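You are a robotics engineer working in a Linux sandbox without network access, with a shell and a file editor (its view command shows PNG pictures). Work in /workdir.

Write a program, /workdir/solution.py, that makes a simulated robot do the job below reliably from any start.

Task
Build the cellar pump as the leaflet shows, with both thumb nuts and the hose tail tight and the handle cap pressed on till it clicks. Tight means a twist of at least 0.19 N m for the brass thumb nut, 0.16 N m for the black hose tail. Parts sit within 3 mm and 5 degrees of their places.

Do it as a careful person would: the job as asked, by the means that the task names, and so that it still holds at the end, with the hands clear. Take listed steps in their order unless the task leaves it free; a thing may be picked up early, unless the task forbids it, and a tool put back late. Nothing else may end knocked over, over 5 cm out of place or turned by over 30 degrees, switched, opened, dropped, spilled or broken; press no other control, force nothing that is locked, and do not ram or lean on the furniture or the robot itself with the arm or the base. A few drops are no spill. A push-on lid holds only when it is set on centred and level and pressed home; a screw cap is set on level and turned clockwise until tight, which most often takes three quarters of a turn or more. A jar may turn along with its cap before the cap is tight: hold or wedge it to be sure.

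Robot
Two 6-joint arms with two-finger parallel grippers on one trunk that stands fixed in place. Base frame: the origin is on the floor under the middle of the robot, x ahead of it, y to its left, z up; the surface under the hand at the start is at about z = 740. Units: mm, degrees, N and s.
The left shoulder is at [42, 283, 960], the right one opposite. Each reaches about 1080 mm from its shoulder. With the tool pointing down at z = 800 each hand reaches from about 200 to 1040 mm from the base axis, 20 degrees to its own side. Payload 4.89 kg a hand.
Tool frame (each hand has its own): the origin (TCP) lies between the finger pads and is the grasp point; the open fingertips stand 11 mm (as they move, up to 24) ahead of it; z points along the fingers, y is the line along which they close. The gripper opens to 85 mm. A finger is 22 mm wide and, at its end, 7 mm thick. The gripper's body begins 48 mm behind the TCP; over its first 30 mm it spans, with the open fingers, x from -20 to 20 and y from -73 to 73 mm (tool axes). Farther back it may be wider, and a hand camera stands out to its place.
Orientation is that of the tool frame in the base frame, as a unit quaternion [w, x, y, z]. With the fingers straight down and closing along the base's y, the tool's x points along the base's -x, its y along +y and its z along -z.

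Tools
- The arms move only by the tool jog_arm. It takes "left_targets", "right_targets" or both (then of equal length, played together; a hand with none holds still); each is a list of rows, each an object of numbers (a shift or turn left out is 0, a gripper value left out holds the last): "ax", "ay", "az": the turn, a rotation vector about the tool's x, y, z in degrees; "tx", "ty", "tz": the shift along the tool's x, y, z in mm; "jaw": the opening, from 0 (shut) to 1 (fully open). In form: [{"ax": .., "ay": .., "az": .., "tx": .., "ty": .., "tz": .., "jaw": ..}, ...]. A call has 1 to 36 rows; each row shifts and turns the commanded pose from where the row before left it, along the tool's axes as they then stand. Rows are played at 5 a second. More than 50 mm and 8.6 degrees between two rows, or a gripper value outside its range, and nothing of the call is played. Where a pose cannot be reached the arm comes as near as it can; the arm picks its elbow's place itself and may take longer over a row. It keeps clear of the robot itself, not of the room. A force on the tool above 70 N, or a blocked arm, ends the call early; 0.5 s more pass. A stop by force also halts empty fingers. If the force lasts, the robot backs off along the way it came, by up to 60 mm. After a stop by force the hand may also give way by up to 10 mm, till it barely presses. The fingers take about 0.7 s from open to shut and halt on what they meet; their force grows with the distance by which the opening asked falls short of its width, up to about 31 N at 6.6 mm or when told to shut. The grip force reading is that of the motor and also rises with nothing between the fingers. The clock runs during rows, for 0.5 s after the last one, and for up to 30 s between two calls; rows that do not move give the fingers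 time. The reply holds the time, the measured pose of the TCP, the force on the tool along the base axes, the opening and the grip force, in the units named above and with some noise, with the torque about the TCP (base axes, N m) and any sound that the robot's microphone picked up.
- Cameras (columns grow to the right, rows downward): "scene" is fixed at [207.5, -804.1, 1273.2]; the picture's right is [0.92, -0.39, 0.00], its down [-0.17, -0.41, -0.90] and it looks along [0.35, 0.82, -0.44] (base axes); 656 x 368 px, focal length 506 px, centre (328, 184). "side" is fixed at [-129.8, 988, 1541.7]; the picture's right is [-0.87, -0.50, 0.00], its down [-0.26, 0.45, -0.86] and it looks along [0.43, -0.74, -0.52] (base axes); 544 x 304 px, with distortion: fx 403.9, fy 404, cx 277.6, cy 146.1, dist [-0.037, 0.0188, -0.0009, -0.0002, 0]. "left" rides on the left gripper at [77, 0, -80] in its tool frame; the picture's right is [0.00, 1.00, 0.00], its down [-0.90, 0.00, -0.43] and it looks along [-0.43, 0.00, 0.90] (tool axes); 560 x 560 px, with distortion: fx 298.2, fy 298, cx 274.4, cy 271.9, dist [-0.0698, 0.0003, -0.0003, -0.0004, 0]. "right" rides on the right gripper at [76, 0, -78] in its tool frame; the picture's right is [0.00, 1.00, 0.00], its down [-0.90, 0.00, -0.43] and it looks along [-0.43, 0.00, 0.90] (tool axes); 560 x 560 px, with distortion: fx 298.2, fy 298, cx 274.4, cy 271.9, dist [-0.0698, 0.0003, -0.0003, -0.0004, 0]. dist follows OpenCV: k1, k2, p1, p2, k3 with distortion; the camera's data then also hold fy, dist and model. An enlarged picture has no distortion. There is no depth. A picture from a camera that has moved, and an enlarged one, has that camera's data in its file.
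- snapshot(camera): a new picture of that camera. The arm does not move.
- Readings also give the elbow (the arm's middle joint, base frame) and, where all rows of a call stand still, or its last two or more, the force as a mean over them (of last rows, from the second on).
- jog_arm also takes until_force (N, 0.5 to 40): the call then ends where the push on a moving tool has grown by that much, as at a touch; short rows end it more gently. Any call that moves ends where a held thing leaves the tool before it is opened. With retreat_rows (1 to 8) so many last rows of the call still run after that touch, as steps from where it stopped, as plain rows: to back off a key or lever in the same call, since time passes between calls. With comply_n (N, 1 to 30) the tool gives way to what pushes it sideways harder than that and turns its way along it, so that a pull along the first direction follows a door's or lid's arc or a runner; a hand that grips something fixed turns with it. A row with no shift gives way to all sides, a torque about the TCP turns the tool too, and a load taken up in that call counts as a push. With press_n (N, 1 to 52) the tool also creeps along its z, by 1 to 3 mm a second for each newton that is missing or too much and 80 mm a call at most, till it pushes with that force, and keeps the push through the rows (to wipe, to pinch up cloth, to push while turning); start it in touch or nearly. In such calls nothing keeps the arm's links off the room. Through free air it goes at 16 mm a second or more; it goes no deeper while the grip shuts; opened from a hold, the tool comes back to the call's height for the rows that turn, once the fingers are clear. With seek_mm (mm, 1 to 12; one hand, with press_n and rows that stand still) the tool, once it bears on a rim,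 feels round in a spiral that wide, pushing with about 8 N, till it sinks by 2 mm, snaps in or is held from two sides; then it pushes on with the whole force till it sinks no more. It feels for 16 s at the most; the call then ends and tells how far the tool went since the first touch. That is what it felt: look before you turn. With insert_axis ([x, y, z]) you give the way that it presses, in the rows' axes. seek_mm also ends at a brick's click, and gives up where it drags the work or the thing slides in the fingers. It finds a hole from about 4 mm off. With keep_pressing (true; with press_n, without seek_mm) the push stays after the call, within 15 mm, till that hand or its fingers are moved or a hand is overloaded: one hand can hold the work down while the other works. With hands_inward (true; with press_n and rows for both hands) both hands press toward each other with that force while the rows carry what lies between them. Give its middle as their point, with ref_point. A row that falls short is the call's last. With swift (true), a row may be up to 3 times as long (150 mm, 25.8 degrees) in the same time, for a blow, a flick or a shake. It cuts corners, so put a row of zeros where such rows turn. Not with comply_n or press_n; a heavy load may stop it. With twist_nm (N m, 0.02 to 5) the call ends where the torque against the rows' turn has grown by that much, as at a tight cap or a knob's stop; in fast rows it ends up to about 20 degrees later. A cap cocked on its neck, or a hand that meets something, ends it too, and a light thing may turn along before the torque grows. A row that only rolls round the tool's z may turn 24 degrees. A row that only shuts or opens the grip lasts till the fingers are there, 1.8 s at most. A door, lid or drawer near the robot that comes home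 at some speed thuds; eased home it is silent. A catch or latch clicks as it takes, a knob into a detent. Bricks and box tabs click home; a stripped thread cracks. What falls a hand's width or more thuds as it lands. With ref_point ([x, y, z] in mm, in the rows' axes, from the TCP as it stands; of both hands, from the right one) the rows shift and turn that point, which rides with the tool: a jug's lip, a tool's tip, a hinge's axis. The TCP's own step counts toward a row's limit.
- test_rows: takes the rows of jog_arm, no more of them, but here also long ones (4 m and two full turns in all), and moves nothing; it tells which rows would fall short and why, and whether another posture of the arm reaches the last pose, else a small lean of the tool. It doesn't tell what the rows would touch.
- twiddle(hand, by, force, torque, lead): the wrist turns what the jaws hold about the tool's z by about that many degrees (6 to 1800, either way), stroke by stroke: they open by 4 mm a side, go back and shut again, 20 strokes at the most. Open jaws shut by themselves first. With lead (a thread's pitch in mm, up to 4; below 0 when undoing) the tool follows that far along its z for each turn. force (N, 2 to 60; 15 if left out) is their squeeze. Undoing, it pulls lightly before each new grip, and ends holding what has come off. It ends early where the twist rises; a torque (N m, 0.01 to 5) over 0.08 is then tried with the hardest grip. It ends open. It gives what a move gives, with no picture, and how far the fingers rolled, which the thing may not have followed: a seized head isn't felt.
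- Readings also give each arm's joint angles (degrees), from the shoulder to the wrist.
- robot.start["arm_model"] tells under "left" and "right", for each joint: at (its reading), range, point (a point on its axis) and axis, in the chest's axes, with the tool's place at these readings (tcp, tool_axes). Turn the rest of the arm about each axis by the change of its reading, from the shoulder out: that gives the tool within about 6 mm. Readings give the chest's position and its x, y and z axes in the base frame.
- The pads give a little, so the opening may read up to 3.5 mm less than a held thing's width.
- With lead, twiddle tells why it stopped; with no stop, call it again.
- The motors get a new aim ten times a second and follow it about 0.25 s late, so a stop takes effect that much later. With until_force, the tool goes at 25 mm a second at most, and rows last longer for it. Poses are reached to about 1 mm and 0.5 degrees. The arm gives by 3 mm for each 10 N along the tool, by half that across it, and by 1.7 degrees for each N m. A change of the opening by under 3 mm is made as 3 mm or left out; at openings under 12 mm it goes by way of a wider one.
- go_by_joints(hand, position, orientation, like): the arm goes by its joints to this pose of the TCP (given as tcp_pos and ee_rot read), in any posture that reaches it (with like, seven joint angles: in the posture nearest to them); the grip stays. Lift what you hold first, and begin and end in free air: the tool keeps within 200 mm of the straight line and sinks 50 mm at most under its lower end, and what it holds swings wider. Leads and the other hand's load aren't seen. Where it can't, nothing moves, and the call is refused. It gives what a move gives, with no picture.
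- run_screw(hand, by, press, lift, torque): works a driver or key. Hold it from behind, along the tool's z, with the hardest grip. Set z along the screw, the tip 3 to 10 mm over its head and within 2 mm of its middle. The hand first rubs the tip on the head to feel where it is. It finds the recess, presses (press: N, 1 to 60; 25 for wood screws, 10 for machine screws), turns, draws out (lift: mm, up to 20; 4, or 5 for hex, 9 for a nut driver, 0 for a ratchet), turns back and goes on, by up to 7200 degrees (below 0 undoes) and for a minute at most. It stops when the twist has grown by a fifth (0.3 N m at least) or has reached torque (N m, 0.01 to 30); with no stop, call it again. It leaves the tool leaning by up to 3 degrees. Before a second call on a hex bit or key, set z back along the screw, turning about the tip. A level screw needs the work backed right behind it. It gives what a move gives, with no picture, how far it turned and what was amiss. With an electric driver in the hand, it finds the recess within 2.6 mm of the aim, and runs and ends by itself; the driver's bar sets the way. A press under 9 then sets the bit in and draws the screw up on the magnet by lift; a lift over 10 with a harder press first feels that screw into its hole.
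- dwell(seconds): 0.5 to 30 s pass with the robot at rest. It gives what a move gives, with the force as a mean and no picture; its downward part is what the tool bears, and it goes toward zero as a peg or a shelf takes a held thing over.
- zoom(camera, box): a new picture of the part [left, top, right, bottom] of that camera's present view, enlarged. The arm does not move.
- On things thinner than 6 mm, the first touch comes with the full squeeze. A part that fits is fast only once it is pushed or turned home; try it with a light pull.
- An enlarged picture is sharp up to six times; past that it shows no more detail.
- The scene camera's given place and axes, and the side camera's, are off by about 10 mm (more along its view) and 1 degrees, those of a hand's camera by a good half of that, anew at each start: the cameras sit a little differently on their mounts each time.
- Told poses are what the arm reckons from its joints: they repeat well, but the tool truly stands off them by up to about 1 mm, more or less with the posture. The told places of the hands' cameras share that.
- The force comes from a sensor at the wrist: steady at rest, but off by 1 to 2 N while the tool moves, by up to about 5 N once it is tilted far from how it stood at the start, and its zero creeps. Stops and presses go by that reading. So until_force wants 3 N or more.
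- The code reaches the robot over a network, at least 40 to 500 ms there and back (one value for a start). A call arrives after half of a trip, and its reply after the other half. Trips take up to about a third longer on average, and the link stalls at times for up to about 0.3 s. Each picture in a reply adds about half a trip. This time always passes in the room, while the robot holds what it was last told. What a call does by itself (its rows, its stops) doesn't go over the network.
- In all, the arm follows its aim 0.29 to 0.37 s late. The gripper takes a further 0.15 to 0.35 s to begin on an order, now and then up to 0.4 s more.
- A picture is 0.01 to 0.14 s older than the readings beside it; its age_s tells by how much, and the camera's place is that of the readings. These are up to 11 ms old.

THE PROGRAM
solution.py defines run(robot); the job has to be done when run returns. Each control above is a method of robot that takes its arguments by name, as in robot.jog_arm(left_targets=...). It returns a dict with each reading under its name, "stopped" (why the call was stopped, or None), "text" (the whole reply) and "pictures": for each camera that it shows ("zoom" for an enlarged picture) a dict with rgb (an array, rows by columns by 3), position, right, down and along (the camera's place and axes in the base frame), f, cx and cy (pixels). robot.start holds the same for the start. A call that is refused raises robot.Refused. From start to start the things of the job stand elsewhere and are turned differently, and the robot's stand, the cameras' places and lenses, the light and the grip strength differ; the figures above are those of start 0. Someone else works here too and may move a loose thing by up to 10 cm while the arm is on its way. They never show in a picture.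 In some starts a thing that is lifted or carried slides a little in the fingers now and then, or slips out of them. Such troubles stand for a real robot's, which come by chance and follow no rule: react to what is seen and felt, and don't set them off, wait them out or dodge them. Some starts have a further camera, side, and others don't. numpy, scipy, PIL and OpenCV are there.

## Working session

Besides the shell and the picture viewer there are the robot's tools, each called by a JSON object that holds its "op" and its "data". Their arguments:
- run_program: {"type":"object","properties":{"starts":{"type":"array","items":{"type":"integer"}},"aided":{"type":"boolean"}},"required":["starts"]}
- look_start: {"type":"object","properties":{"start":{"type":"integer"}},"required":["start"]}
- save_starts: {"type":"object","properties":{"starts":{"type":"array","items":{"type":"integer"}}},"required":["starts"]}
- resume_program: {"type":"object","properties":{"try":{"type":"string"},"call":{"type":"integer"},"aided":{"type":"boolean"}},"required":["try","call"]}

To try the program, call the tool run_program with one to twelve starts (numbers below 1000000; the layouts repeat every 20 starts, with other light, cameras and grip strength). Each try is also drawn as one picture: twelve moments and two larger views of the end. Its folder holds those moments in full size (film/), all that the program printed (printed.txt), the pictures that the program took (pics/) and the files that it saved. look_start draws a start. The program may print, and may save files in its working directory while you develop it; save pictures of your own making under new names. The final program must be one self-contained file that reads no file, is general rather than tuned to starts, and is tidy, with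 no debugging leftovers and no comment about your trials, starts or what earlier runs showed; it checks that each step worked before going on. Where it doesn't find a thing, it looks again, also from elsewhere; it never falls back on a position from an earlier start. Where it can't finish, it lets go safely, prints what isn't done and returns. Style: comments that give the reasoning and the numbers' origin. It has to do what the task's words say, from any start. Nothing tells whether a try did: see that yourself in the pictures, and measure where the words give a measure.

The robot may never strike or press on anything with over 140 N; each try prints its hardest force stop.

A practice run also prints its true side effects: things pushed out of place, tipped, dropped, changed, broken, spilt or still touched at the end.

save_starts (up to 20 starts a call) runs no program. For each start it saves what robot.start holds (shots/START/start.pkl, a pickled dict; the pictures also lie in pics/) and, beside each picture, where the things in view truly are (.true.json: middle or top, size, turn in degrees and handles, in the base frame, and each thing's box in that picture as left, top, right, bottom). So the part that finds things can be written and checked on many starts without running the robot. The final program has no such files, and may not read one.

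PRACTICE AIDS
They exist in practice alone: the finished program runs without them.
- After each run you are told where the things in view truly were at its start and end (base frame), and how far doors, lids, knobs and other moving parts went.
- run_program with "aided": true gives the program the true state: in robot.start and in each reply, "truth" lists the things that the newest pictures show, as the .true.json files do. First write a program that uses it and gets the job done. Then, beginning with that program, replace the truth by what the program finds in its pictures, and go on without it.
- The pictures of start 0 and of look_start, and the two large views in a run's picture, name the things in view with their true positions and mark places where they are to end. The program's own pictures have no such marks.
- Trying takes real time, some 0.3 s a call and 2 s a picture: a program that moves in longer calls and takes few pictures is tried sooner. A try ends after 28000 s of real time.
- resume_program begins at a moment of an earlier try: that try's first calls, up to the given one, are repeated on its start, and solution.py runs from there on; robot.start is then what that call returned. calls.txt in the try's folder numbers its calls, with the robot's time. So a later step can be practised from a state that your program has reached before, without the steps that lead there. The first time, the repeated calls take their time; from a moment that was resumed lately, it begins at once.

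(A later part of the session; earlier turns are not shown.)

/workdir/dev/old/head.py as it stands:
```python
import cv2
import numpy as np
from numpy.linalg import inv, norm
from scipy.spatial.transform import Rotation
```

```bash
cd /workdir; ls; ls dev dev/old runs; wc -l dev/*.py
```

```text
dev
pics
runs
shots
solution.py
start0
dev:
build.py
cal5.pkl
cal6.pkl
cal7.pkl
devlib.py
dims.py
dims2.py
harness.py
head.py
lib0.py
mont.py
old
p1_geom.py
p2_parts.py
p3_vision.py
p4_hand.py
p5_bench.py
p6_find.py
p7_job.py
x_arm.py
y_test.py

dev/old:
head.py
p1_geom.py
p3_vision.py
p6_job_v1.py
y_nuts.py

runs:
002_start0
003_start0
004_start0
005_start4
006_start4
007_start4
008_start4
009_start4
010_start4
011_start4
012_start4
013_start4
014_start4
015_start0
015_start10
015_start11
015_start12
015_start13
015_start16
015_start19
015_start2
015_start3
015_start5
   21 dev/build.py
   44 dev/devlib.py
  105 dev/dims.py
   30 dev/dims2.py
   71 dev/harness.py
    8 dev/head.py
   67 dev/lib0.py
   17 dev/mont.py
  211 dev/p1_geom.py
  119 dev/p2_parts.py
  228 dev/p3_vision.py
  218 dev/p4_hand.py
  241 dev/p5_bench.py
   76 dev/p6_find.py
  251 dev/p7_job.py
   35 dev/x_arm.py
   28 dev/y_test.py
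 1770 total
```

```bash
cd /workdir/dev; cat head.py p1_geom.py p2_parts.py
```

```text
from functools import lru_cache

import cv2
import numpy as np
from numpy.linalg import inv, norm
from scipy.optimize import least_squares
from scipy.spatial.transform import Rotation

# ------------------------------------------------------------------ poses (4 x 4, mm and degrees)

UP = np.array([0.0, 0.0, 1.0])


def unit(v):
    v = np.asarray(v, float)
    return v / np.maximum(norm(v, axis=-1, keepdims=True), 1e-12)


def shift(x=0.0, y=0.0, z=0.0):
    T = np.eye(4)
    T[:3, 3] = x, y, z
    return T


def turn(x=0.0, y=0.0, z=0.0):
    """The pose turned by the rotation vector (x, y, z)."""
    T = np.eye(4)
    T[:3, :3] = cv2.Rodrigues(np.radians([float(x), float(y), float(z)]))[0]
    return T


def rotvec(T):
    return Rotation.from_matrix(T[:3, :3]).as_rotvec(degrees=True)


def place(T, points):
    return np.asarray(points, float) @ T[:3, :3].T + T[:3, 3]


def angle(a, b):
    return float(np.degrees(np.arctan2(norm(np.cross(a, b)), np.dot(a, b))))


def swing(a, b):
    """The shortest turn that takes direction a to direction b."""
    axis = np.cross(a, b)
    if norm(axis) < 1e-9:
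        axis = np.cross(a, [0.6, 0.8, 0.0])
    return turn(*unit(axis) * angle(a, b))


def about(point, T):
    """The turn T carried out about a point."""
    return shift(*point) @ T @ shift(*-np.asarray(point, float))


def heading(v):
    return float(np.degrees(np.arctan2(v[1], v[0])))


def wrap(a, period=360.0):
    return (a + period / 2) % period - period / 2


# ------------------------------------------------------------------ shapes


def segment(a, b, step):
    """Points along a straight edge, and its direction at each."""
    a, b = np.asarray(a, float), np.asarray(b, float)
    n = max(1, round(norm(b - a) / step))
    return a + np.outer((np.arange(n) + 0.5) / n, b - a), np.tile(unit(b - a), (n, 1))


class Lathe:
    """A turned solid: outer and inner profile as (radius, height) pairs from the bottom up."""

    CELL = 0.125  # mm to a cell of the distance table over radius and height

    def __init__(self, outer, inner=(), at=np.eye(4), rims=True):
        self.outer, self.inner = np.array(outer, float), np.array(inner, float).reshape(-1, 2)
        self.at, self.back, self.rims = at, inv(at), rims
        self.low = np.array([0.0, self.outer[0, 1] - 2])
        self.high = self.outer.max(0) + 2
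        closing = self.inner[::-1] if len(self.inner) else self.outer[[-1, 0]] * [0, 1]
        section = np.zeros(((self.high - self.low) / self.CELL + 2).astype(int)[::-1], np.uint8)
        corners = (np.vstack([self.outer, closing]) - self.low) / self.CELL
        cv2.fillPoly(section, [np.round(corners).astype(np.int32)], 1)
        out, deep = (cv2.distanceTransform(m, cv2.DIST_L2, 5) for m in (1 - section, section))
        self.table = (out - np.maximum(deep - 1, 0)) * self.CELL

    def distance(self, points):
        p = place(self.back, points)
        r, z = np.hypot(p[..., 0], p[..., 1]), p[..., 2]
        rc, zc = np.minimum(r, self.high[0]), np.clip(z, self.low[1], self.high[1])
        cell = self.table[((zc - self.low[1]) / self.CELL + 0.5).astype(int),
                          (rc / self.CELL + 0.5).astype(int)]
        return cell + np.hypot(r - rc, z - zc)

    def edges(self, eye, step):
        """Its rims, and the outlines of its walls as seen from the eye."""
        ex, ey, ez = place(self.back, eye)
        found = []
        for r, z in np.vstack([self.outer, self.inner]) if self.rims else ():
            a = np.linspace(0, 2 * np.pi, max(10, round(2 * np.pi * r / step)), endpoint=False)
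            c, s = np.cos(a), np.sin(a)
            found.append((np.c_[r * c, r * s, np.full(len(a), z)], np.c_[-s, c, 0 * a]))
        for (r0, z0), (r1, z1) in zip(self.outer, self.outer[1:]):
            if z1 - z0 > 1.5:
                # The line of sight grazes the cone where its radius at the eye's height
                # equals the eye's distance from the axis along that meridian.
                graze = (r0 + (r1 - r0) * (ez - z0) / (z1 - z0)) / max(np.hypot(ex, ey), 1e-6)
                for side in (-1, 1) if abs(graze) < 0.9 else ():
                    a = np.arctan2(ey, ex) + side * np.arccos(graze)
                    c, s = np.cos(a), np.sin(a)
                    found.append(segment((r0 * c, r0 * s, z0), (r1 * c, r1 * s, z1), step))
        return [(place(self.at, p), t @ self.at[:3, :3].T) for p, t in found]

    def skin(self, step):
        """Points all over its outside."""
        profile = np.vstack([self.outer[:1] * [0, 1], self.outer, self.outer[-1:] * [0, 1]])
        if len(self.inner):
            profile[[0, -1]] = self.inner[[0, -1]]
        rings = np.vstack([profile] + [segment(a, b, step)[0] for a, b in zip(profile, profile[1:])
                                       if norm(b - a) > step])
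        return place(self.at, [(r * np.cos(a), r * np.sin(a), z) for r, z in rings
                               for a in np.linspace(0, 2 * np.pi, int(2 * np.pi * r / step) + 2)])


class Prism:
    """A convex outline (anticlockwise) drawn up from one height to another."""

    def __init__(self, outline, low, high, at=np.eye(4), sides=None):
        self.outline, self.low, self.high = np.array(outline, float), low, high
        self.at, self.back = at, inv(at)
        self.sides = list(zip(self.outline, np.roll(self.outline, -1, 0)))
        along = unit([b - a for a, b in self.sides])
        self.normals = np.c_[along[:, 1], -along[:, 0]]
        self.offsets = (self.normals * self.outline).sum(1)
        self.shown = self.sides if sides is None else [self.sides[i] for i in sides]

    def distance(self, points):
        x, y, z = np.moveaxis(place(self.back, points), -1, 0)
        far = np.maximum(self.low - z, z - self.high)
        for (nx, ny), offset in zip(self.normals, self.offsets):
            far = np.maximum(far, x * nx + y * ny - offset)
        return far

    def edges(self, eye, step):
        found = [segment((*a, z), (*b, z), step) for z in (self.low, self.high) for a, b in self.shown]
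        return [(place(self.at, p), t @ self.at[:3, :3].T) for p, t in found]

    def skin(self, step):
        """Points all over its sides."""
        rim = np.vstack([self.outline] + [segment(a, b, step)[0] for a, b in self.sides])
        heights = np.linspace(self.low, self.high, int((self.high - self.low) / step) + 2)
        return place(self.at, [(x, y, z) for x, y in rim for z in heights])


class Placed:
    """Solids that stand at a pose, as one solid."""

    def __init__(self, solids, at):
        self.solids, self.at, self.back = solids, at, inv(at)

    def distance(self, points):
        return distance(self.solids, place(self.back, points))

    def edges(self, eye, step):
        points, tangents = edges(self.solids, place(self.back, eye), step)
        return [(place(self.at, points), tangents @ self.at[:3, :3].T)]

    def skin(self, step):
        return place(self.at, skin(self.solids, step))


def box(x0, x1, y0, y1, z0, z1, sides=None):
    (x0, x1), (y0, y1) = sorted((x0, x1)), sorted((y0, y1))
    return Prism([(x0, y0), (x1, y0), (x1, y1), (x0, y1)], z0, z1, sides=sides)


def tube(outer, inner, low, high, x=0.0, y=0.0):
    bore = [(inner, low), (inner, high)] if inner else ()
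    return Lathe([(outer, low), (outer, high)], bore, shift(x, y))


def rod(a, b, radius):
    a, b = np.array(a, float), np.array(b, float)
    return Lathe([(radius, 0), (radius, norm(b - a))], at=shift(*a) @ swing(UP, b - a), rims=False)


def distance(solids, points):
    """About how far each point is from the nearest of the solids; below 0 inside."""
    return np.min([solid.distance(points) for solid in solids], axis=0)


def skin(solids, step):
    return np.vstack([solid.skin(step) for solid in solids])


def edges(solids, eye, step):
    found = [edge for solid in solids for edge in solid.edges(eye, step)]
    return np.vstack([p for p, _ in found]), np.vstack([t for _, t in found])


def hidden(solids, points, eye):
    """Which points the solids hide from the eye. Each line of sight is walked in steps as long
    as the free room round it, and of 0.7 mm at least."""
    ray, left = unit(eye - points), norm(eye - points, axis=1)
    gone, blocked = np.full(len(points), 0.7), np.zeros(len(points), bool)
    live = np.arange(len(points))
    for count in range(40):
        if not len(live):
            break
        room = distance(solids, points[live] + ray[live] * gone[live, None])
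        blocked[live] = room < -0.15
        gone[live] += np.maximum(room, 0.7 + 0.1 * count)
        live = live[~blocked[live] & (gone[live] < left[live])]
    return blocked
# ------------------------------------------------------------------ the kit
# Sizes were measured on enlarged pictures of the parts. A part's frame has its origin in the
# middle of its underside and z up its axis. On the built pump x runs along the two studs and
# -y points along the foot's arrow, where the leaflet has the outlet and the motor's label.

STUD, OUTLET = 66.0, 68.0  # the studs' and the outlet's distance from the pump's axis
BOARD = 12.0  # the work board's thickness
BUSH_TOP = 33.8
ARROW = np.array([0.0, -35.0, 9.7])  # the yellow arrow on the foot
TABLE = 740.0  # about the height of the bench top, as the task gives it


class Part:
    def __init__(self, name, solids, colour, area, period=None, share=0.8):
        """area: the square mm that it covers from above, and share: how much of it has its colour.
        period: the turn (degrees) after which it looks the same; None if it is round."""
        self.name, self.solids, self.colour, self.period = name, solids, colour, period
        self.area, self.share = area, share
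        self.skin = skin(solids, 4.0)
        self.height = float(self.skin[:, 2].max())
        self.middle = np.array([0.0, 0.0, self.height / 2])
        self.radius = float(norm(self.skin - self.middle, axis=1).max())


FOOT = Part('pump foot', [
    Prism([(82.7, -21.2), (82.7, 21.2), (30.5, 49.3), (-30.5, 49.3),
           (-82.7, 21.2), (-82.7, -21.2), (-30.5, -49.3), (30.5, -49.3)], 0, 9.1),
    Lathe([(24.3, 9.7), (24.3, 11.8), (22.4, 13.8)]),
    Lathe([(7, 13.8), (7, 33.8)], [(3.1, 13.8), (3.1, 32.3), (4.55, 33.8)]),
    *[tube(9, 0, 9.7, 29.4, x) for x in (-STUD, STUD)],
    *[Lathe([(3, 29.4), (3, 77), (2.2, 78)], at=shift(x)) for x in (-STUD, STUD)]], 'black', 12000, 180)
STRAINER = Part('strainer ring', [
    Lathe([(29, 0), (29, 19.8)], [(26.1, 0), (24.9, 1.2), (24.9, 18.6), (26.1, 19.8)])], 'steel', 700, share=0.5)
CASING = Part('casing', [
    Lathe([(35.9, 0), (35.9, 24)], [(10.9, 0), (10.9, 2.9), (26.9, 2.9), (26.9, 22.6), (27.9, 24)]),
    Lathe([(15, 0), (15, 44)], [(6.55, 0), (6.55, 42), (8.6, 44)], shift(y=-OUTLET)),
    box(-11.8, 11.8, -58, -34, 1, 20, (1, 3)),
    *[tube(12, 3.55, 0, 23.8, x) for x in (-STUD, STUD)],
    *[box(35 * s, 58 * s, -8.9, 8.9, 0, 23.8, (0, 2)) for s in (-1, 1)]], 'yellow', 6000, 360)
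SHAFT = Part('shaft', [Lathe([(2.2, 0), (3, 0.8), (3, 65.2), (2.2, 66)])], 'white', 100, share=0.4)
IMPELLER = Part('impeller', [
    Lathe([(23.4, 0), (23.4, 2.4), (9.9, 2.4), (9.9, 16), (9.9, 43)], [(3.35, 0), (3.35, 43)])], 'red', 1700, share=0.45)
SEAL = Part('sealing ring', [
    Lathe([(25.2, 0), (26.5, 4.9), (29.5, 4.9), (29.5, 8)], [(21.9, 0), (21.9, 8)])], 'blue', 1200)
# The soft seal lifts only when squeezed to 47 mm or less; it then narrows, but grows no longer.
SEAL_SQUEEZE = 41.0
SQUEEZED_SEAL = Part(SEAL.name, [Placed(SEAL.solids, np.diag([1, SEAL_SQUEEZE / 59, 1, 1]))], 'blue', 850)
MOTOR = Part('motor', [
    Lathe([(33.9, 0), (33.9, 5.9), (27.9, 5.9), (27.9, 79), (27.1, 80), (24.9, 80), (24.9, 86.4), (23.3, 88)]),
    *[tube(12, 3.7, 0, 5.9, x) for x in (-STUD, STUD)],
    *[box(33 * s, 58 * s, -8.8, 8.8, 0, 5.9, (0, 2)) for s in (-1, 1)]], 'black', 5000, 180, 0.6)
NUT = Part('thumb nut', [
    Lathe([(8, 0), (8, 5), (12.8, 5), (12.8, 16)], [(3.3, 0), (3.3, 16)])], 'brass', 480)
POPPET = Part('valve poppet', [
    Lathe([(5.9, 0), (5.9, 11.9), (10.5, 11.9), (10.5, 14.9), (4.9, 14.9), (4.9, 27.8), (3.7, 29)])], 'green', 340)
TAIL = Part('hose tail', [
    Lathe([(19.6, 0), (19.6, 21), (15, 21), (9.5, 30.3), (9.5, 34), (10.9, 34), (9.5, 42),
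           (10.9, 42), (9.5, 50), (10.9, 50), (9.2, 59)],
          [(17, 0), (15.5, 2), (15.5, 18), (6.9, 26), (6.9, 59)])], 'black', 1500)
CAP = Part('handle cap', [
    Lathe([(29, 0), (29, 11), (24, 16)]), rod((-12.8, 0, 38.2), (12.8, 0, 38.2), 4),
    *[rod((19 * s, 0, 16), (19 * s, 0, 32.3), 4) for s in (-1, 1)],
    *[rod((19 * s, 0, 32.3), (12.8 * s, 0, 38.2), 4) for s in (-1, 1)]], 'yellow', 2600, 180)

# Where a part that lies is taken across its axis, so that its upper end stays free for the other
# hand: the height of the fingers' middle on it, its width there, and how far their tips pass its axis.
CROSS_GRIPS = {TAIL: (10, 38.5, 10), POPPET: (-2, 11.8, 6)}

# What is glued to the work board, in the frame of the foot that stands in its nest: the board,
# the nest's four strips, the shaft's block, the low block beside it and the seal's two rails.
SHAFT_BLOCK = box(134, 166, -81, -49, 0, 26)
FIXTURES = [box(-350, 350, -120, 200, -BOARD, 0),
            *[box(-20, 20, 50 * s, 59 * s, 0, 7) for s in (-1, 1)],
            *[box(82 * s, 91 * s, -20, 20, 0, 7) for s in (-1, 1)],
            SHAFT_BLOCK, box(197, 227, -80, -50, 0, 10),
            *[box(-150 + 13 * s, -150 + 22 * s, 99, 167, 0, 9) for s in (-1, 1)]]


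def ground(points, blocks):
    """The height of the bench, or of the highest of these blocks, under each point."""
    return np.max([np.where(block.distance(points * [1, 1, 0] + UP * block.high) < 0.01, block.high, -BOARD)
                   for block in blocks], axis=0)


# The bench top, and the room that is left to the leaflet's stand and the wall behind the board.
BENCH = [box(-1200, 1200, -600, 700, -100, -BOARD),
         Prism([(212, -BOARD), (700, -BOARD), (700, 270), (418, 270)], -270, 270,
               turn(z=90) @ turn(x=90)),
         box(-1200, 1200, 420, 700, -BOARD, 400)]


def tip_depth(gap):
    """How far the fingertips stand ahead of the TCP: they swing on links 57 mm long."""
    return float(np.sqrt(57.15 ** 2 - (gap / 2 - 5.2) ** 2) - 32.5)


@lru_cache(maxsize=None)
def fingers(gap):
    """The palm and the fingers in the tool frame, at an opening of so many whole mm."""
    tip, half = tip_depth(gap), gap / 2
    knuckle = (61 + 14 * (gap / 85) ** 0.7, -65 - 0.3 * gap)
    links = [(half + 1, tip - 38), (5, -80), (knuckle[0], knuckle[1] - 7), (knuckle[0], knuckle[1] + 6),
             (half + 32, tip - 45), (half + 13, tip - 38)]
    solids = [box(-19, 19, -24, 24, -105, -49)]
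    for s in (-1, 1):
        solids += [box(-11, 11, s * half, s * (half + 7), tip - 38, tip),
                   box(-8, 8, s * (half + 7), s * (half + 13), tip - 38, tip - 6),
                   Prism(links, -17, 17, turn(z=90 * s) @ turn(x=90))]
    return solids


# The gripper's base, the camera with its bracket, and the box on the side opposite.
WRIST = [tube(38, 0, -160, -103), box(62, 99, -15, 15, -120, -84), box(38, 62, -6, 6, -130, -104),
         box(-54, -29, -22, 22, -123, -85)]


@lru_cache(maxsize=None)
def gripper_skin(gap):
    return skin(fingers(gap) + WRIST, 5.0)
```

```bash
cd /workdir/dev; cat p3_vision.py p4_hand.py
```

```text
# ------------------------------------------------------------------ pictures and model fitting


def gradients(rgb, blur):
    """The products xx, xy and yy of a picture's slopes. The root lifts the faint edges within black parts."""
    smooth = cv2.GaussianBlur(np.sqrt(rgb.astype(np.float32) + 20) * 20, (0, 0), blur)
    gx = cv2.Sobel(smooth, cv2.CV_32F, 1, 0, scale=0.125)
    gy = cv2.Sobel(smooth, cv2.CV_32F, 0, 1, scale=0.125)
    return np.dstack([(gx * gx).mean(2), (gx * gy).mean(2), (gy * gy).mean(2)])


class View:
    """One undistorted picture with its camera's pose (x right, y down, z along the view)."""

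    def __init__(self, picture, correction=np.eye(4)):
        self.told = np.eye(4)
        axes = np.column_stack([picture['right'], picture['down'], picture['along']])
        self.told[:3, :3] = Rotation.from_matrix(axes).as_matrix()
        self.told[:3, 3] = picture['position']
        self.camera = self.told @ correction
        # Pixel i covers i to i + 1 in the camera's data; arrays index its middle.
        self.f, self.centre = picture['f'], np.array([picture['cx'], picture['cy']]) - 0.5
        self.rgb = np.ascontiguousarray(picture['rgb'])
        self.size = np.array(self.rgb.shape[1::-1])
        self.tensor = gradients(self.rgb, 1.0)
        self.grain = float(np.sqrt(np.median(self.tensor[..., 0] + self.tensor[..., 2])))

    @property
    def eye(self):
        return self.camera[:3, 3]

    def pixels(self, points):
        p = place(inv(self.camera), points)
        return self.centre + self.f * p[..., :2] / np.maximum(p[..., 2:], 1e-3)

    def scale(self, point):
        """Pixels to the millimetre at this point."""
        return self.f / place(inv(self.camera), point)[2]

    def shows(self, points, border=3):
        uv = self.pixels(points)
        return ((uv > border) & (uv < self.size - 1 - border)).all(-1)

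    def on_plane(self, pixel, z):
        ray = self.camera[:3, :3] @ np.r_[(np.asarray(pixel) - self.centre) / self.f, 1.0]
        return self.eye + ray * (z - self.eye[2]) / ray[2]

    def seen_edges(self, solids, T, step, screens=()):
        """The model's edge points and directions, in its own frame, that this picture can show."""
        eye = place(inv(T), self.eye)
        points, tangents = edges(solids, eye, step)
        keep = self.shows(place(T, points))
        for others, at in [(solids, T), *screens]:
            local = inv(at) @ T
            keep[keep] = ~hidden(others, place(local, points[keep]), place(local, eye))
        return points[keep], tangents[keep]

    def normals(self, points, tangents):
        along = unit(self.pixels(points + 0.1 * tangents) - self.pixels(points))
        return np.c_[-along[:, 1], along[:, 0]]

    def strength(self, uv, normals):
        """How much more the picture changes across an edge than along it, at these pixels."""
        uv = uv.astype(np.float32)
        xx, xy, yy = np.moveaxis(cv2.remap(self.tensor, uv[..., 0], uv[..., 1], cv2.INTER_LINEAR), -1, 0)
        nx, ny = normals[:, :1], normals[:, 1:]
        across = np.maximum(xx * nx * nx + 2 * xy * nx * ny + yy * ny * ny, 0)
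        return np.sqrt(across) - 2 * np.sqrt(np.maximum(xx + yy - across, 0))

    def match(self, points, tangents, sigma):
        """For each model point the offset (px) to the picture's edges within about sigma (px),
        how sure that is (0 to 1), and the change of the offset with the point's place."""
        uv, normals = self.pixels(points), self.normals(points, tangents)
        offsets = np.arange(-np.ceil(3 * sigma + 1), np.ceil(3 * sigma + 1) + 1)
        s = self.strength(uv[:, None] + normals[:, None] * offsets[:, None], normals)
        left, middle, right = s[:, :-2], s[:, 1:-1], s[:, 2:]
        peak = (middle > left) & (middle >= right) & (middle > 0)
        where = offsets[1:-1] + 0.5 * (left - right) / np.minimum(left - 2 * middle + right, -1e-6)
        where = np.where(peak, where, 0)
        clear = middle ** 2 / (middle ** 2 + (2.5 * self.grain + 0.4) ** 2)
        weight = peak * clear * np.exp(-0.5 * (where / sigma) ** 2)
        p = place(inv(self.camera), points)
        slope = np.c_[normals, -(normals * p[:, :2]).sum(1) / p[:, 2]] * (self.f / p[:, 2:])
        return ((weight * where).sum(1) / (weight.sum(1) + 1e-9), weight.max(1),
                slope @ self.camera[:3, :3].T)


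def fit(solids, T, views, reach=3.0, trust=(3.0, 3.0), screens=()):
    """Moves a model from pose T till its edges lie on those in the views.

    Edges are first sought about `reach` mm round the model's, then ever closer. `trust` tells
    how far (mm, degrees; one number or one for each base axis) the true pose may be from T, and
    holds what the views leave open.
    Gives the pose and the share of the model's edges that each view bears out."""
    start = T
    stiffness = 1 / np.square(np.concatenate([np.broadcast_to(each, 3) for each in trust]))
    sigmas = np.geomspace(reach, 0.2, int(2.5 * np.log(reach / 0.2)) + 2)
    for stage, sigma in enumerate(sigmas):
        if stage % 3 == 0:
            steps = [max(0.6, 3.5 / view.scale(T[:3, 3])) for view in views]
            seen = [view.seen_edges(solids, T, step, screens) for view, step in zip(views, steps)]
            if sum(len(points) for points, _ in seen) < 12:
                return T, [0.0] * len(views)
            middle = np.vstack([points for points, _ in seen]).mean(0)
        for _ in range(3):
            pivot = place(T, middle)
            normal = np.diag(stiffness)
            pull = stiffness * np.r_[place(start, middle) - pivot, rotvec(start @ inv(T))]
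            support = []
            for view, step, (points, tangents) in zip(views, steps, seen):
                if len(points) < 6:
                    support.append(0.0)
                    continue
                points, scale = place(T, points), view.scale(pivot)
                offset, sure, slope = view.match(points, tangents @ T[:3, :3].T, max(sigma * scale, 0.9))
                rows = np.c_[slope, np.radians(np.cross(points - pivot, slope))]
                # Each 5 mm of edge counts as one measurement, good to 0.1 mm plus 0.3 px.
                weight = sure * step / 5 / ((0.1 + 0.3 * sigma) * scale + 0.3) ** 2
                normal += rows.T @ (rows * weight[:, None])
                pull += rows.T @ (weight * offset)
                support.append(float(sure.mean()))
            move = np.linalg.solve(normal, pull)
            T = shift(*move[:3]) @ about(pivot, turn(*move[3:])) @ T
    return T, support


# Hue (degrees), saturation, and brightness against the picture's median, each from and to. They
# are wide, for any light; the wood has hues of 28 to 43 and a saturation of 0.4 at most.
COLOURS = {'yellow': (40, 70, 0.5, 1, 0.3, 9), 'brass': (28, 100, 0.22, 1, 0.2, 9),
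           'red': (335, 375, 0.3, 1, 0.1, 9), 'green': (95, 170, 0.25, 1, 0.2, 9),
           'blue': (205, 240, 0.45, 1, 0.3, 9), 'black': (0, 360, 0, 0.5, 0, 0.65),
           'steel': (0, 360, 0, 0.33, 0.4, 9), 'white': (0, 360, 0, 0.25, 0.8, 9)}


@lru_cache(maxsize=None)
def outline(part, azimuth, elevation):
    """A part's visible edge points and their directions, as seen from afar."""
    eye = part.middle + place(turn(z=azimuth) @ turn(y=-elevation), [450, 0, 0])
    points, tangents = edges(part.solids, eye, max(2.0, part.radius / 8))
    seen = ~hidden(part.solids, points, eye)
    return points[seen], tangents[seen]


class Sketch:
    """A view at about a pixel to the millimetre, as maps of colours and of edges in eight
    directions, over which the outline of a part can be slid."""

    def __init__(self, view, point):
        self.view, self.shrink = view, min(1.0, 1.1 / view.scale(point))
        rgb = cv2.resize(view.rgb, None, fx=self.shrink, fy=self.shrink, interpolation=cv2.INTER_AREA)
        self.size = np.array(rgb.shape[1::-1])
        self.hsv = cv2.cvtColor(cv2.blur(rgb, (2, 2)).astype(np.float32) / 255, cv2.COLOR_RGB2HSV)
        self.hsv[..., 2] /= np.percentile(self.hsv[..., 2], 60)
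        xx, xy, yy = np.moveaxis(gradients(rgb, 0.8), -1, 0)
        floor = 2 * np.sqrt(np.median(xx + yy)) + 2.5
        maps = []
        for a in np.arange(8) * np.pi / 8:
            across = np.maximum(xx * np.cos(a) ** 2 + xy * np.sin(2 * a) + yy * np.sin(a) ** 2, 0)
            edge = np.maximum(np.sqrt(across) - 1.2 * np.sqrt(np.maximum(xx + yy - across, 0)), 0) ** 2
            maps.append(cv2.GaussianBlur(cv2.dilate(edge / (edge + floor ** 2), np.ones((3, 3))), (0, 0), 1.0))
        # Clutter, which has edges every way, counts for less.
        self.maps = np.array(maps) - 0.5 * np.mean(maps, axis=0)
        self.masks = {}

    def pixels(self, points):
        return (self.view.pixels(points) + 0.5) * self.shrink - 0.5

    def mask(self, colour):
        if colour not in self.masks:
            hue0, hue1, sat0, sat1, value0, value1 = COLOURS[colour]
            hue, sat, value = np.moveaxis(self.hsv, -1, 0)
            self.masks[colour] = (((hue - hue0) % 360 <= hue1 - hue0) & (sat >= sat0) & (sat <= sat1)
                                  & (value >= value0) & (value <= value1)).astype(np.float32)
        return self.masks[colour]

    def area(self, colour, point, reach):
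        """How many square mm of this colour show within `reach` of a point."""
        scale = self.view.scale(point) * self.shrink
        (u0, v0), (u1, v1) = (np.maximum(self.pixels(point) + way * reach * scale, 0).astype(int) for way in (-1, 1))
        return self.mask(colour)[v0:v1, u0:u1].sum() / scale ** 2

    def slide(self, part, T, reach):
        """Slides a part from pose T by up to `reach` mm, on the level, to where its outline and its
        colour suit the picture best. Gives a mark for that (up to about 0.6) and the pose."""
        sight = place(inv(T), self.view.eye) - part.middle
        azimuth, elevation = heading(sight), 10 * round(9 - angle(sight, UP) / 10)
        if part.period:
            points, tangents = outline(part, 20 * round(azimuth % part.period / 20), elevation)
            facing = T @ turn(z=azimuth - azimuth % part.period)
        else:
            points, tangents = outline(part, 0, elevation)
            facing = T @ turn(z=azimuth)
        points, middle = place(facing, points), place(T, part.middle)
        normals = self.view.normals(points, tangents @ facing[:3, :3].T)
        directions = np.round(np.arctan2(normals[:, 1], normals[:, 0]) * 8 / np.pi).astype(int) % 8
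        scale = self.view.scale(middle) * self.shrink
        steps = np.arange(-round(reach * scale), round(reach * scale) + 1, 2 if reach > 8 else 1)

        def spread(points):
            u, v = np.round(self.pixels(points)).astype(int).T
            return (np.clip(v[:, None, None] + steps[:, None], 0, self.size[1] - 1),
                    np.clip(u[:, None, None] + steps, 0, self.size[0] - 1))

        colour = self.mask(part.colour)[spread(place(T, part.skin[::len(part.skin) // 30 + 1]))].mean(0)
        marks = self.maps[(directions[:, None, None], *spread(points))].mean(0) * np.minimum(1, 0.2 + colour / part.share)
        row, column = np.unravel_index(marks.argmax(), marks.shape)
        moved = self.view.on_plane(self.view.pixels(middle) + steps[[column, row]] / self.shrink, middle[2])
        T = shift(*moved - middle) @ T
        return marks.max() * self.view.shows(place(T, part.skin[::10]), 0).mean() ** 2, T


def search(part, sketches, spots, poses, keep=4):
    """The likeliest poses of a part near these spots, the best first, as (mark, pose).
    poses(spot) tells how it may lie there."""
    found = []
    for sketch in sketches:
        for spot in spots[sketch.view.shows(spots, 0)]:
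            if sketch.area(part.colour, spot + part.middle, 20 + part.radius / 2) > 0.25 * part.share * part.area:
                found += [(*sketch.slide(part, T, 20), sketch) for T in poses(spot)]
    found.sort(key=lambda each: -each[0])
    best = []
    for _, T, sketch in found:
        if all(norm(place(T, part.middle) - place(other, part.middle)) > 15 or angle(T[:3, 2], other[:3, 2]) > 40
               for _, other in best):
            best.append(sketch.slide(part, T, 6))
            if len(best) == 2 * keep:
                break
    return sorted(best, key=lambda each: -each[0])[:keep]
# ------------------------------------------------------------------ one arm with its gripper and camera

DOWN = turn(y=180)  # fingers straight down, the camera on the side of the robot
ROW_KEYS = ('tx', 'ty', 'tz', 'ax', 'ay', 'az')
STILL = {'tx': 0.0}
GIVE = np.array([0.15, 0.15, 0.3])  # mm that the tool gives for each newton, along its axes
# Joint limits that keep clear of the stretched and the folded elbow, of the wrist's flip and of
# the hand meeting its own forearm.
SOFT_LIMITS = np.array([(-160, 160), (-85, 105), (-1, 1), (10, 152), (0, 200), (20, 160), (-168, 168)])


class Trouble(Exception):
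    """Something did not go as planned; the step is taken up again from a new look."""


def posture(T):
    """A tool pose as place, lean from straight down (two numbers) and turn about its own axis."""
    lean = swing(-UP, T[:3, 2])
    return np.r_[T[:3, 3], rotvec(lean)[:2], heading((inv(lean) @ T @ DOWN)[:3, 0])]


def tool_at(x, y, z, lean_x=0.0, lean_y=0.0, yaw=0.0):
    return shift(x, y, z) @ turn(lean_x, lean_y) @ turn(z=yaw) @ DOWN


class Hand:
    def __init__(self, robot, side):
        self.robot, self.side = robot, side
        self.sign = 1 if side == 'left' else -1
        self.read(robot.start)
        model = robot.start['arm_model'][side]
        self.zero, self.pivots, self.axes = (np.array(model[k], float) for k in ('at', 'point', 'axis'))
        self.pivots += robot.start['chest position']
        self.zero_tool = self.aim = self.tool
        ranges = np.array(model['range'], float)
        self.limits = np.maximum(SOFT_LIMITS[:, 0], ranges[:, 0]), np.minimum(SOFT_LIMITS[:, 1], ranges[:, 1])
        self.lens = robot.start['pictures'][side]
        self.mount = inv(self.tool) @ View(self.lens).told
        self.correction = np.eye(4)  # from the camera's told pose to its true one

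    def read(self, reply):
        w, *xyz = reply[f'{self.side}_ee_rot']
        self.tool = shift(*reply[f'{self.side}_tcp_pos'])
        self.tool[:3, :3] = Rotation.from_quat([*xyz, w]).as_matrix()
        self.joints = np.array(reply[f'{self.side}_joint angles'], float)
        self.force = np.array(reply[f'{self.side}_ft_force'], float)
        self.torque = np.array(reply[f'{self.side}_ft_torque'], float)
        self.gap = float(reply[f'{self.side}_finger_gap'])
        return reply

    # ---- kinematics

    def chain(self, joints):
        """The tool's pose, and a point on each joint's axis and its direction."""
        T, pivots, axes = np.eye(4), [], []
        for pivot, axis, change in zip(self.pivots, self.axes, joints - self.zero):
            pivots.append(place(T, pivot))
            axes.append(T[:3, :3] @ axis)
            step = turn(*axis * change)
            step[:3, 3] = pivot - step[:3, :3] @ pivot
            T = T @ step
        return T @ self.zero_tool, np.array(pivots), np.array(axes)

    def bones(self, joints):
        """Points along the middle of the forearm, the wrist and the gripper."""
        T, pivots, _ = self.chain(joints)
        corners = [*pivots[3:], T[:3, 3]]
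        return np.vstack([np.linspace(a, b, 8) for a, b in zip(corners, corners[1:])])

    def solve(self, goal, joints):
        """The joint angles for a pose near to that of the given ones; None if there are none."""
        for _ in range(12):
            T, pivots, axes = self.chain(joints)
            spin = cv2.Rodrigues(goal[:3, :3] @ T[:3, :3].T)[0].ravel()
            error = np.r_[goal[:3, 3] - T[:3, 3], 200 * spin]
            if norm(error) < 2:
                return joints
            J = np.c_[np.cross(axes, T[:3, 3] - pivots), 200 * axes].T
            change = np.degrees(J.T @ np.linalg.solve(J @ J.T + 25 * np.eye(6), error))
            joints = joints + change * min(1.0, 25 / np.abs(change).max())
        return None

    def line(self, start, joints, goal):
        """A straight way from start to goal, as (first posture, last posture, last joints), turning
        whichever way round the wrist allows; None if the arm cannot follow it."""
        a, b = posture(start), posture(goal)
        short = wrap(b[5] - a[5])
        slack = np.minimum(self.limits[0], joints - 1), np.maximum(self.limits[1], joints + 1)
        for yaw in (short, short - np.copysign(360, short)):
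            b[5], q = a[5] + yaw, joints
            count = 1 + int(max(norm((b - a)[:3]) / 90, norm((b - a)[3:5]) / 15, abs(yaw) / 45))
            for u in np.arange(1, count + 1) / count:
                q = self.solve(tool_at(*a + (b - a) * u), q)
                if q is None or (q < slack[0]).any() or (q > slack[1]).any():
                    break
            else:
                return a, b.copy(), q
        return None

    def reach(self, goal):
        """The joint angles at a pose, coming from where the arm stood at first; None if out of reach."""
        way = self.line(self.zero_tool, self.zero, goal)
        return None if way is None else way[2]

    # ---- moving

    def jog(self, rows, **options):
        reply = self.robot.jog_arm(**{f'{self.side}_targets': rows}, **options)
        self.follow(rows, reply)
        return reply

    def follow(self, rows, reply):
        """Keeps track of the commanded pose, on which the next rows build. The arm comes to rest
        up to 0.5 mm off it, so one reading tells it only roughly."""
        self.read(reply)
        start = self.aim
        for row in rows:
            step = [row.get(key, 0.0) for key in ROW_KEYS]
            self.aim = self.aim @ shift(*step[:3]) @ turn(*step[3:])
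        relaxed = self.tool @ shift(*-GIVE * (self.force @ self.tool[:3, :3]) * (norm(self.force) > 3))
        off = inv(self.aim) @ relaxed
        lost = reply['stopped'] or norm(off[:3, 3]) > 2 or norm(rotvec(off)) > 1
        far = norm(self.aim[:3, 3] - start[:3, 3]) > 100
        self.aim = relaxed if lost else (self.aim @ shift(*off[:3, 3] * (0.8 if far else 0.3))
                                         @ turn(*rotvec(off) * 0.3))

    def rows_through(self, poses, start=None):
        steps = [inv(a) @ b for a, b in zip([self.aim if start is None else start, *poses], poses)]
        return [dict(zip(ROW_KEYS, map(float, np.r_[step[:3, 3], rotvec(step)]))) for step in steps]

    def glide(self, stops, speed=1.0):
        """A pose for each row of a way through free air: straight from stop to stop, easing in and
        out, at up to 80 mm and 18 degrees a row."""
        poses, at, joints = [], self.aim, self.joints
        for stop in stops:
            way = self.line(at, joints, stop)
            if way is None:
                raise Trouble(f'the {self.side} arm cannot reach a pose')
            a, b, joints = way
            length = max(norm((b - a)[:3]) / 80, (norm((b - a)[3:5]) + abs(b[5] - a[5])) / 18) / speed
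            pace, at = np.array([0.25]), stop
            while pace.sum() < length:
                row = np.arange(len(pace) + 1)
                pace = np.minimum(1, 0.25 + 0.35 * np.minimum(row, row[::-1]))
            poses += [tool_at(*a + (b - a) * u) for u in np.cumsum(pace) / pace.sum()]
        return poses

    def go(self, *stops, speed=1.0, gap=None):
        """Moves through the stops; the fingers take this opening on the way."""
        play({self: self.glide(stops, speed)}, gap)

    def settle(self, goal, within=0.6):
        """Goes to the goal, and again till the readings have it close enough across the tool."""
        for _ in range(4):
            if norm((inv(goal) @ self.tool)[:3, 3] * [1, 1, 0.4]) < within and norm(rotvec(inv(goal) @ self.tool)) < 0.5:
                break
            self.go(goal)

    def feel(self, force, *legs):
        """Moves along legs, each a goal and the mm to a row, till the push has grown by `force`.
        Tells whether it has. A stop takes 0.35 s, in which 1.5 mm a row add 9 N."""
        poses, start = [], self.aim
        for goal, step in legs:
            rest = inv(start) @ goal
            count = 1 + int(max(norm(rest[:3, 3]) / step, norm(rotvec(rest)) / 4))
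            poses += [start @ shift(*rest[:3, 3] * u) @ turn(*rotvec(rest) * u)
                      for u in np.arange(1, count + 1) / count]
            start = goal
        return any(self.jog(self.rows_through(poses[first:first + 35]) + [STILL], until_force=force)['stopped']
                   for first in range(0, len(poses), 35))

    def jaws(self, gap):
        return self.jog([{'jaw': float(np.clip(gap / 85, 0, 1))}, STILL])

    # ---- looking

    def camera_over(self, point, away, lean_x=0.0, lean_y=0.0, yaw=0.0, inward=0.0):
        """The tool pose from which the camera sees the point `away` mm off: straight along the
        tool, or by `inward` degrees toward the fingers."""
        sight = place(turn(y=-inward), UP * away)
        return tool_at(*point, lean_x, lean_y, yaw) @ shift(*-self.mount[:3, 3] - sight)

    def eye(self, tool=None):
        return ((self.tool if tool is None else tool) @ self.mount @ self.correction)[:3, 3]

    def look(self, points, border=8.0):
        """An enlarged picture of the room round these points."""
        p = place(inv(self.tool @ self.mount @ self.correction), np.atleast_2d(points))
        depth = np.maximum(p[:, 2:], 20)
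        xy = np.clip(p[:, :2] / depth, -1.2, 1.2)
        bent = xy * (1 + self.lens['dist'][0] * (xy * xy).sum(1, keepdims=True))
        uv = [self.lens['cx'], self.lens['cy']] + self.lens['f'] * bent
        side = min(self.lens['rgb'].shape[:2])
        # Past six times an enlarged picture shows no more.
        half = np.clip(np.ptp(uv, axis=0).max() / 2 + border * self.lens['f'] / depth.mean(),
                       side / 11, side / 2)
        middle = np.clip((uv.min(0) + uv.max(0)) / 2, half, side - half)
        return self.picture([int(round(c)) for c in (*middle - half, *middle + half)])

    def picture(self, frame):
        return View(self.robot.zoom(camera=self.side, box=frame)['pictures']['zoom'], self.correction)


def play(ways, gap=None):
    """Plays the poses of one hand or of both together, 35 rows to a call."""
    longest = max(map(len, ways.values()))
    for first in range(0, longest, 35):
        count = min(35, longest - first) + 1
        rows = {hand: (hand.rows_through(poses[first:first + 35]) + [STILL] * count)[:count]
                for hand, poses in ways.items()}
        hand = next(iter(ways))
        if gap is not None:
            rows[hand][count // 2] = {**rows[hand][count // 2], 'jaw': min(gap / 85, 1.0)}
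        reply = hand.robot.jog_arm(swift=True, **{f'{hand.side}_targets': rows[hand] for hand in ways})
        for hand in ways:
            hand.follow(rows[hand], reply)
        if reply['stopped']:
            raise Trouble(f"an arm was stopped: {reply['stopped']}")
```

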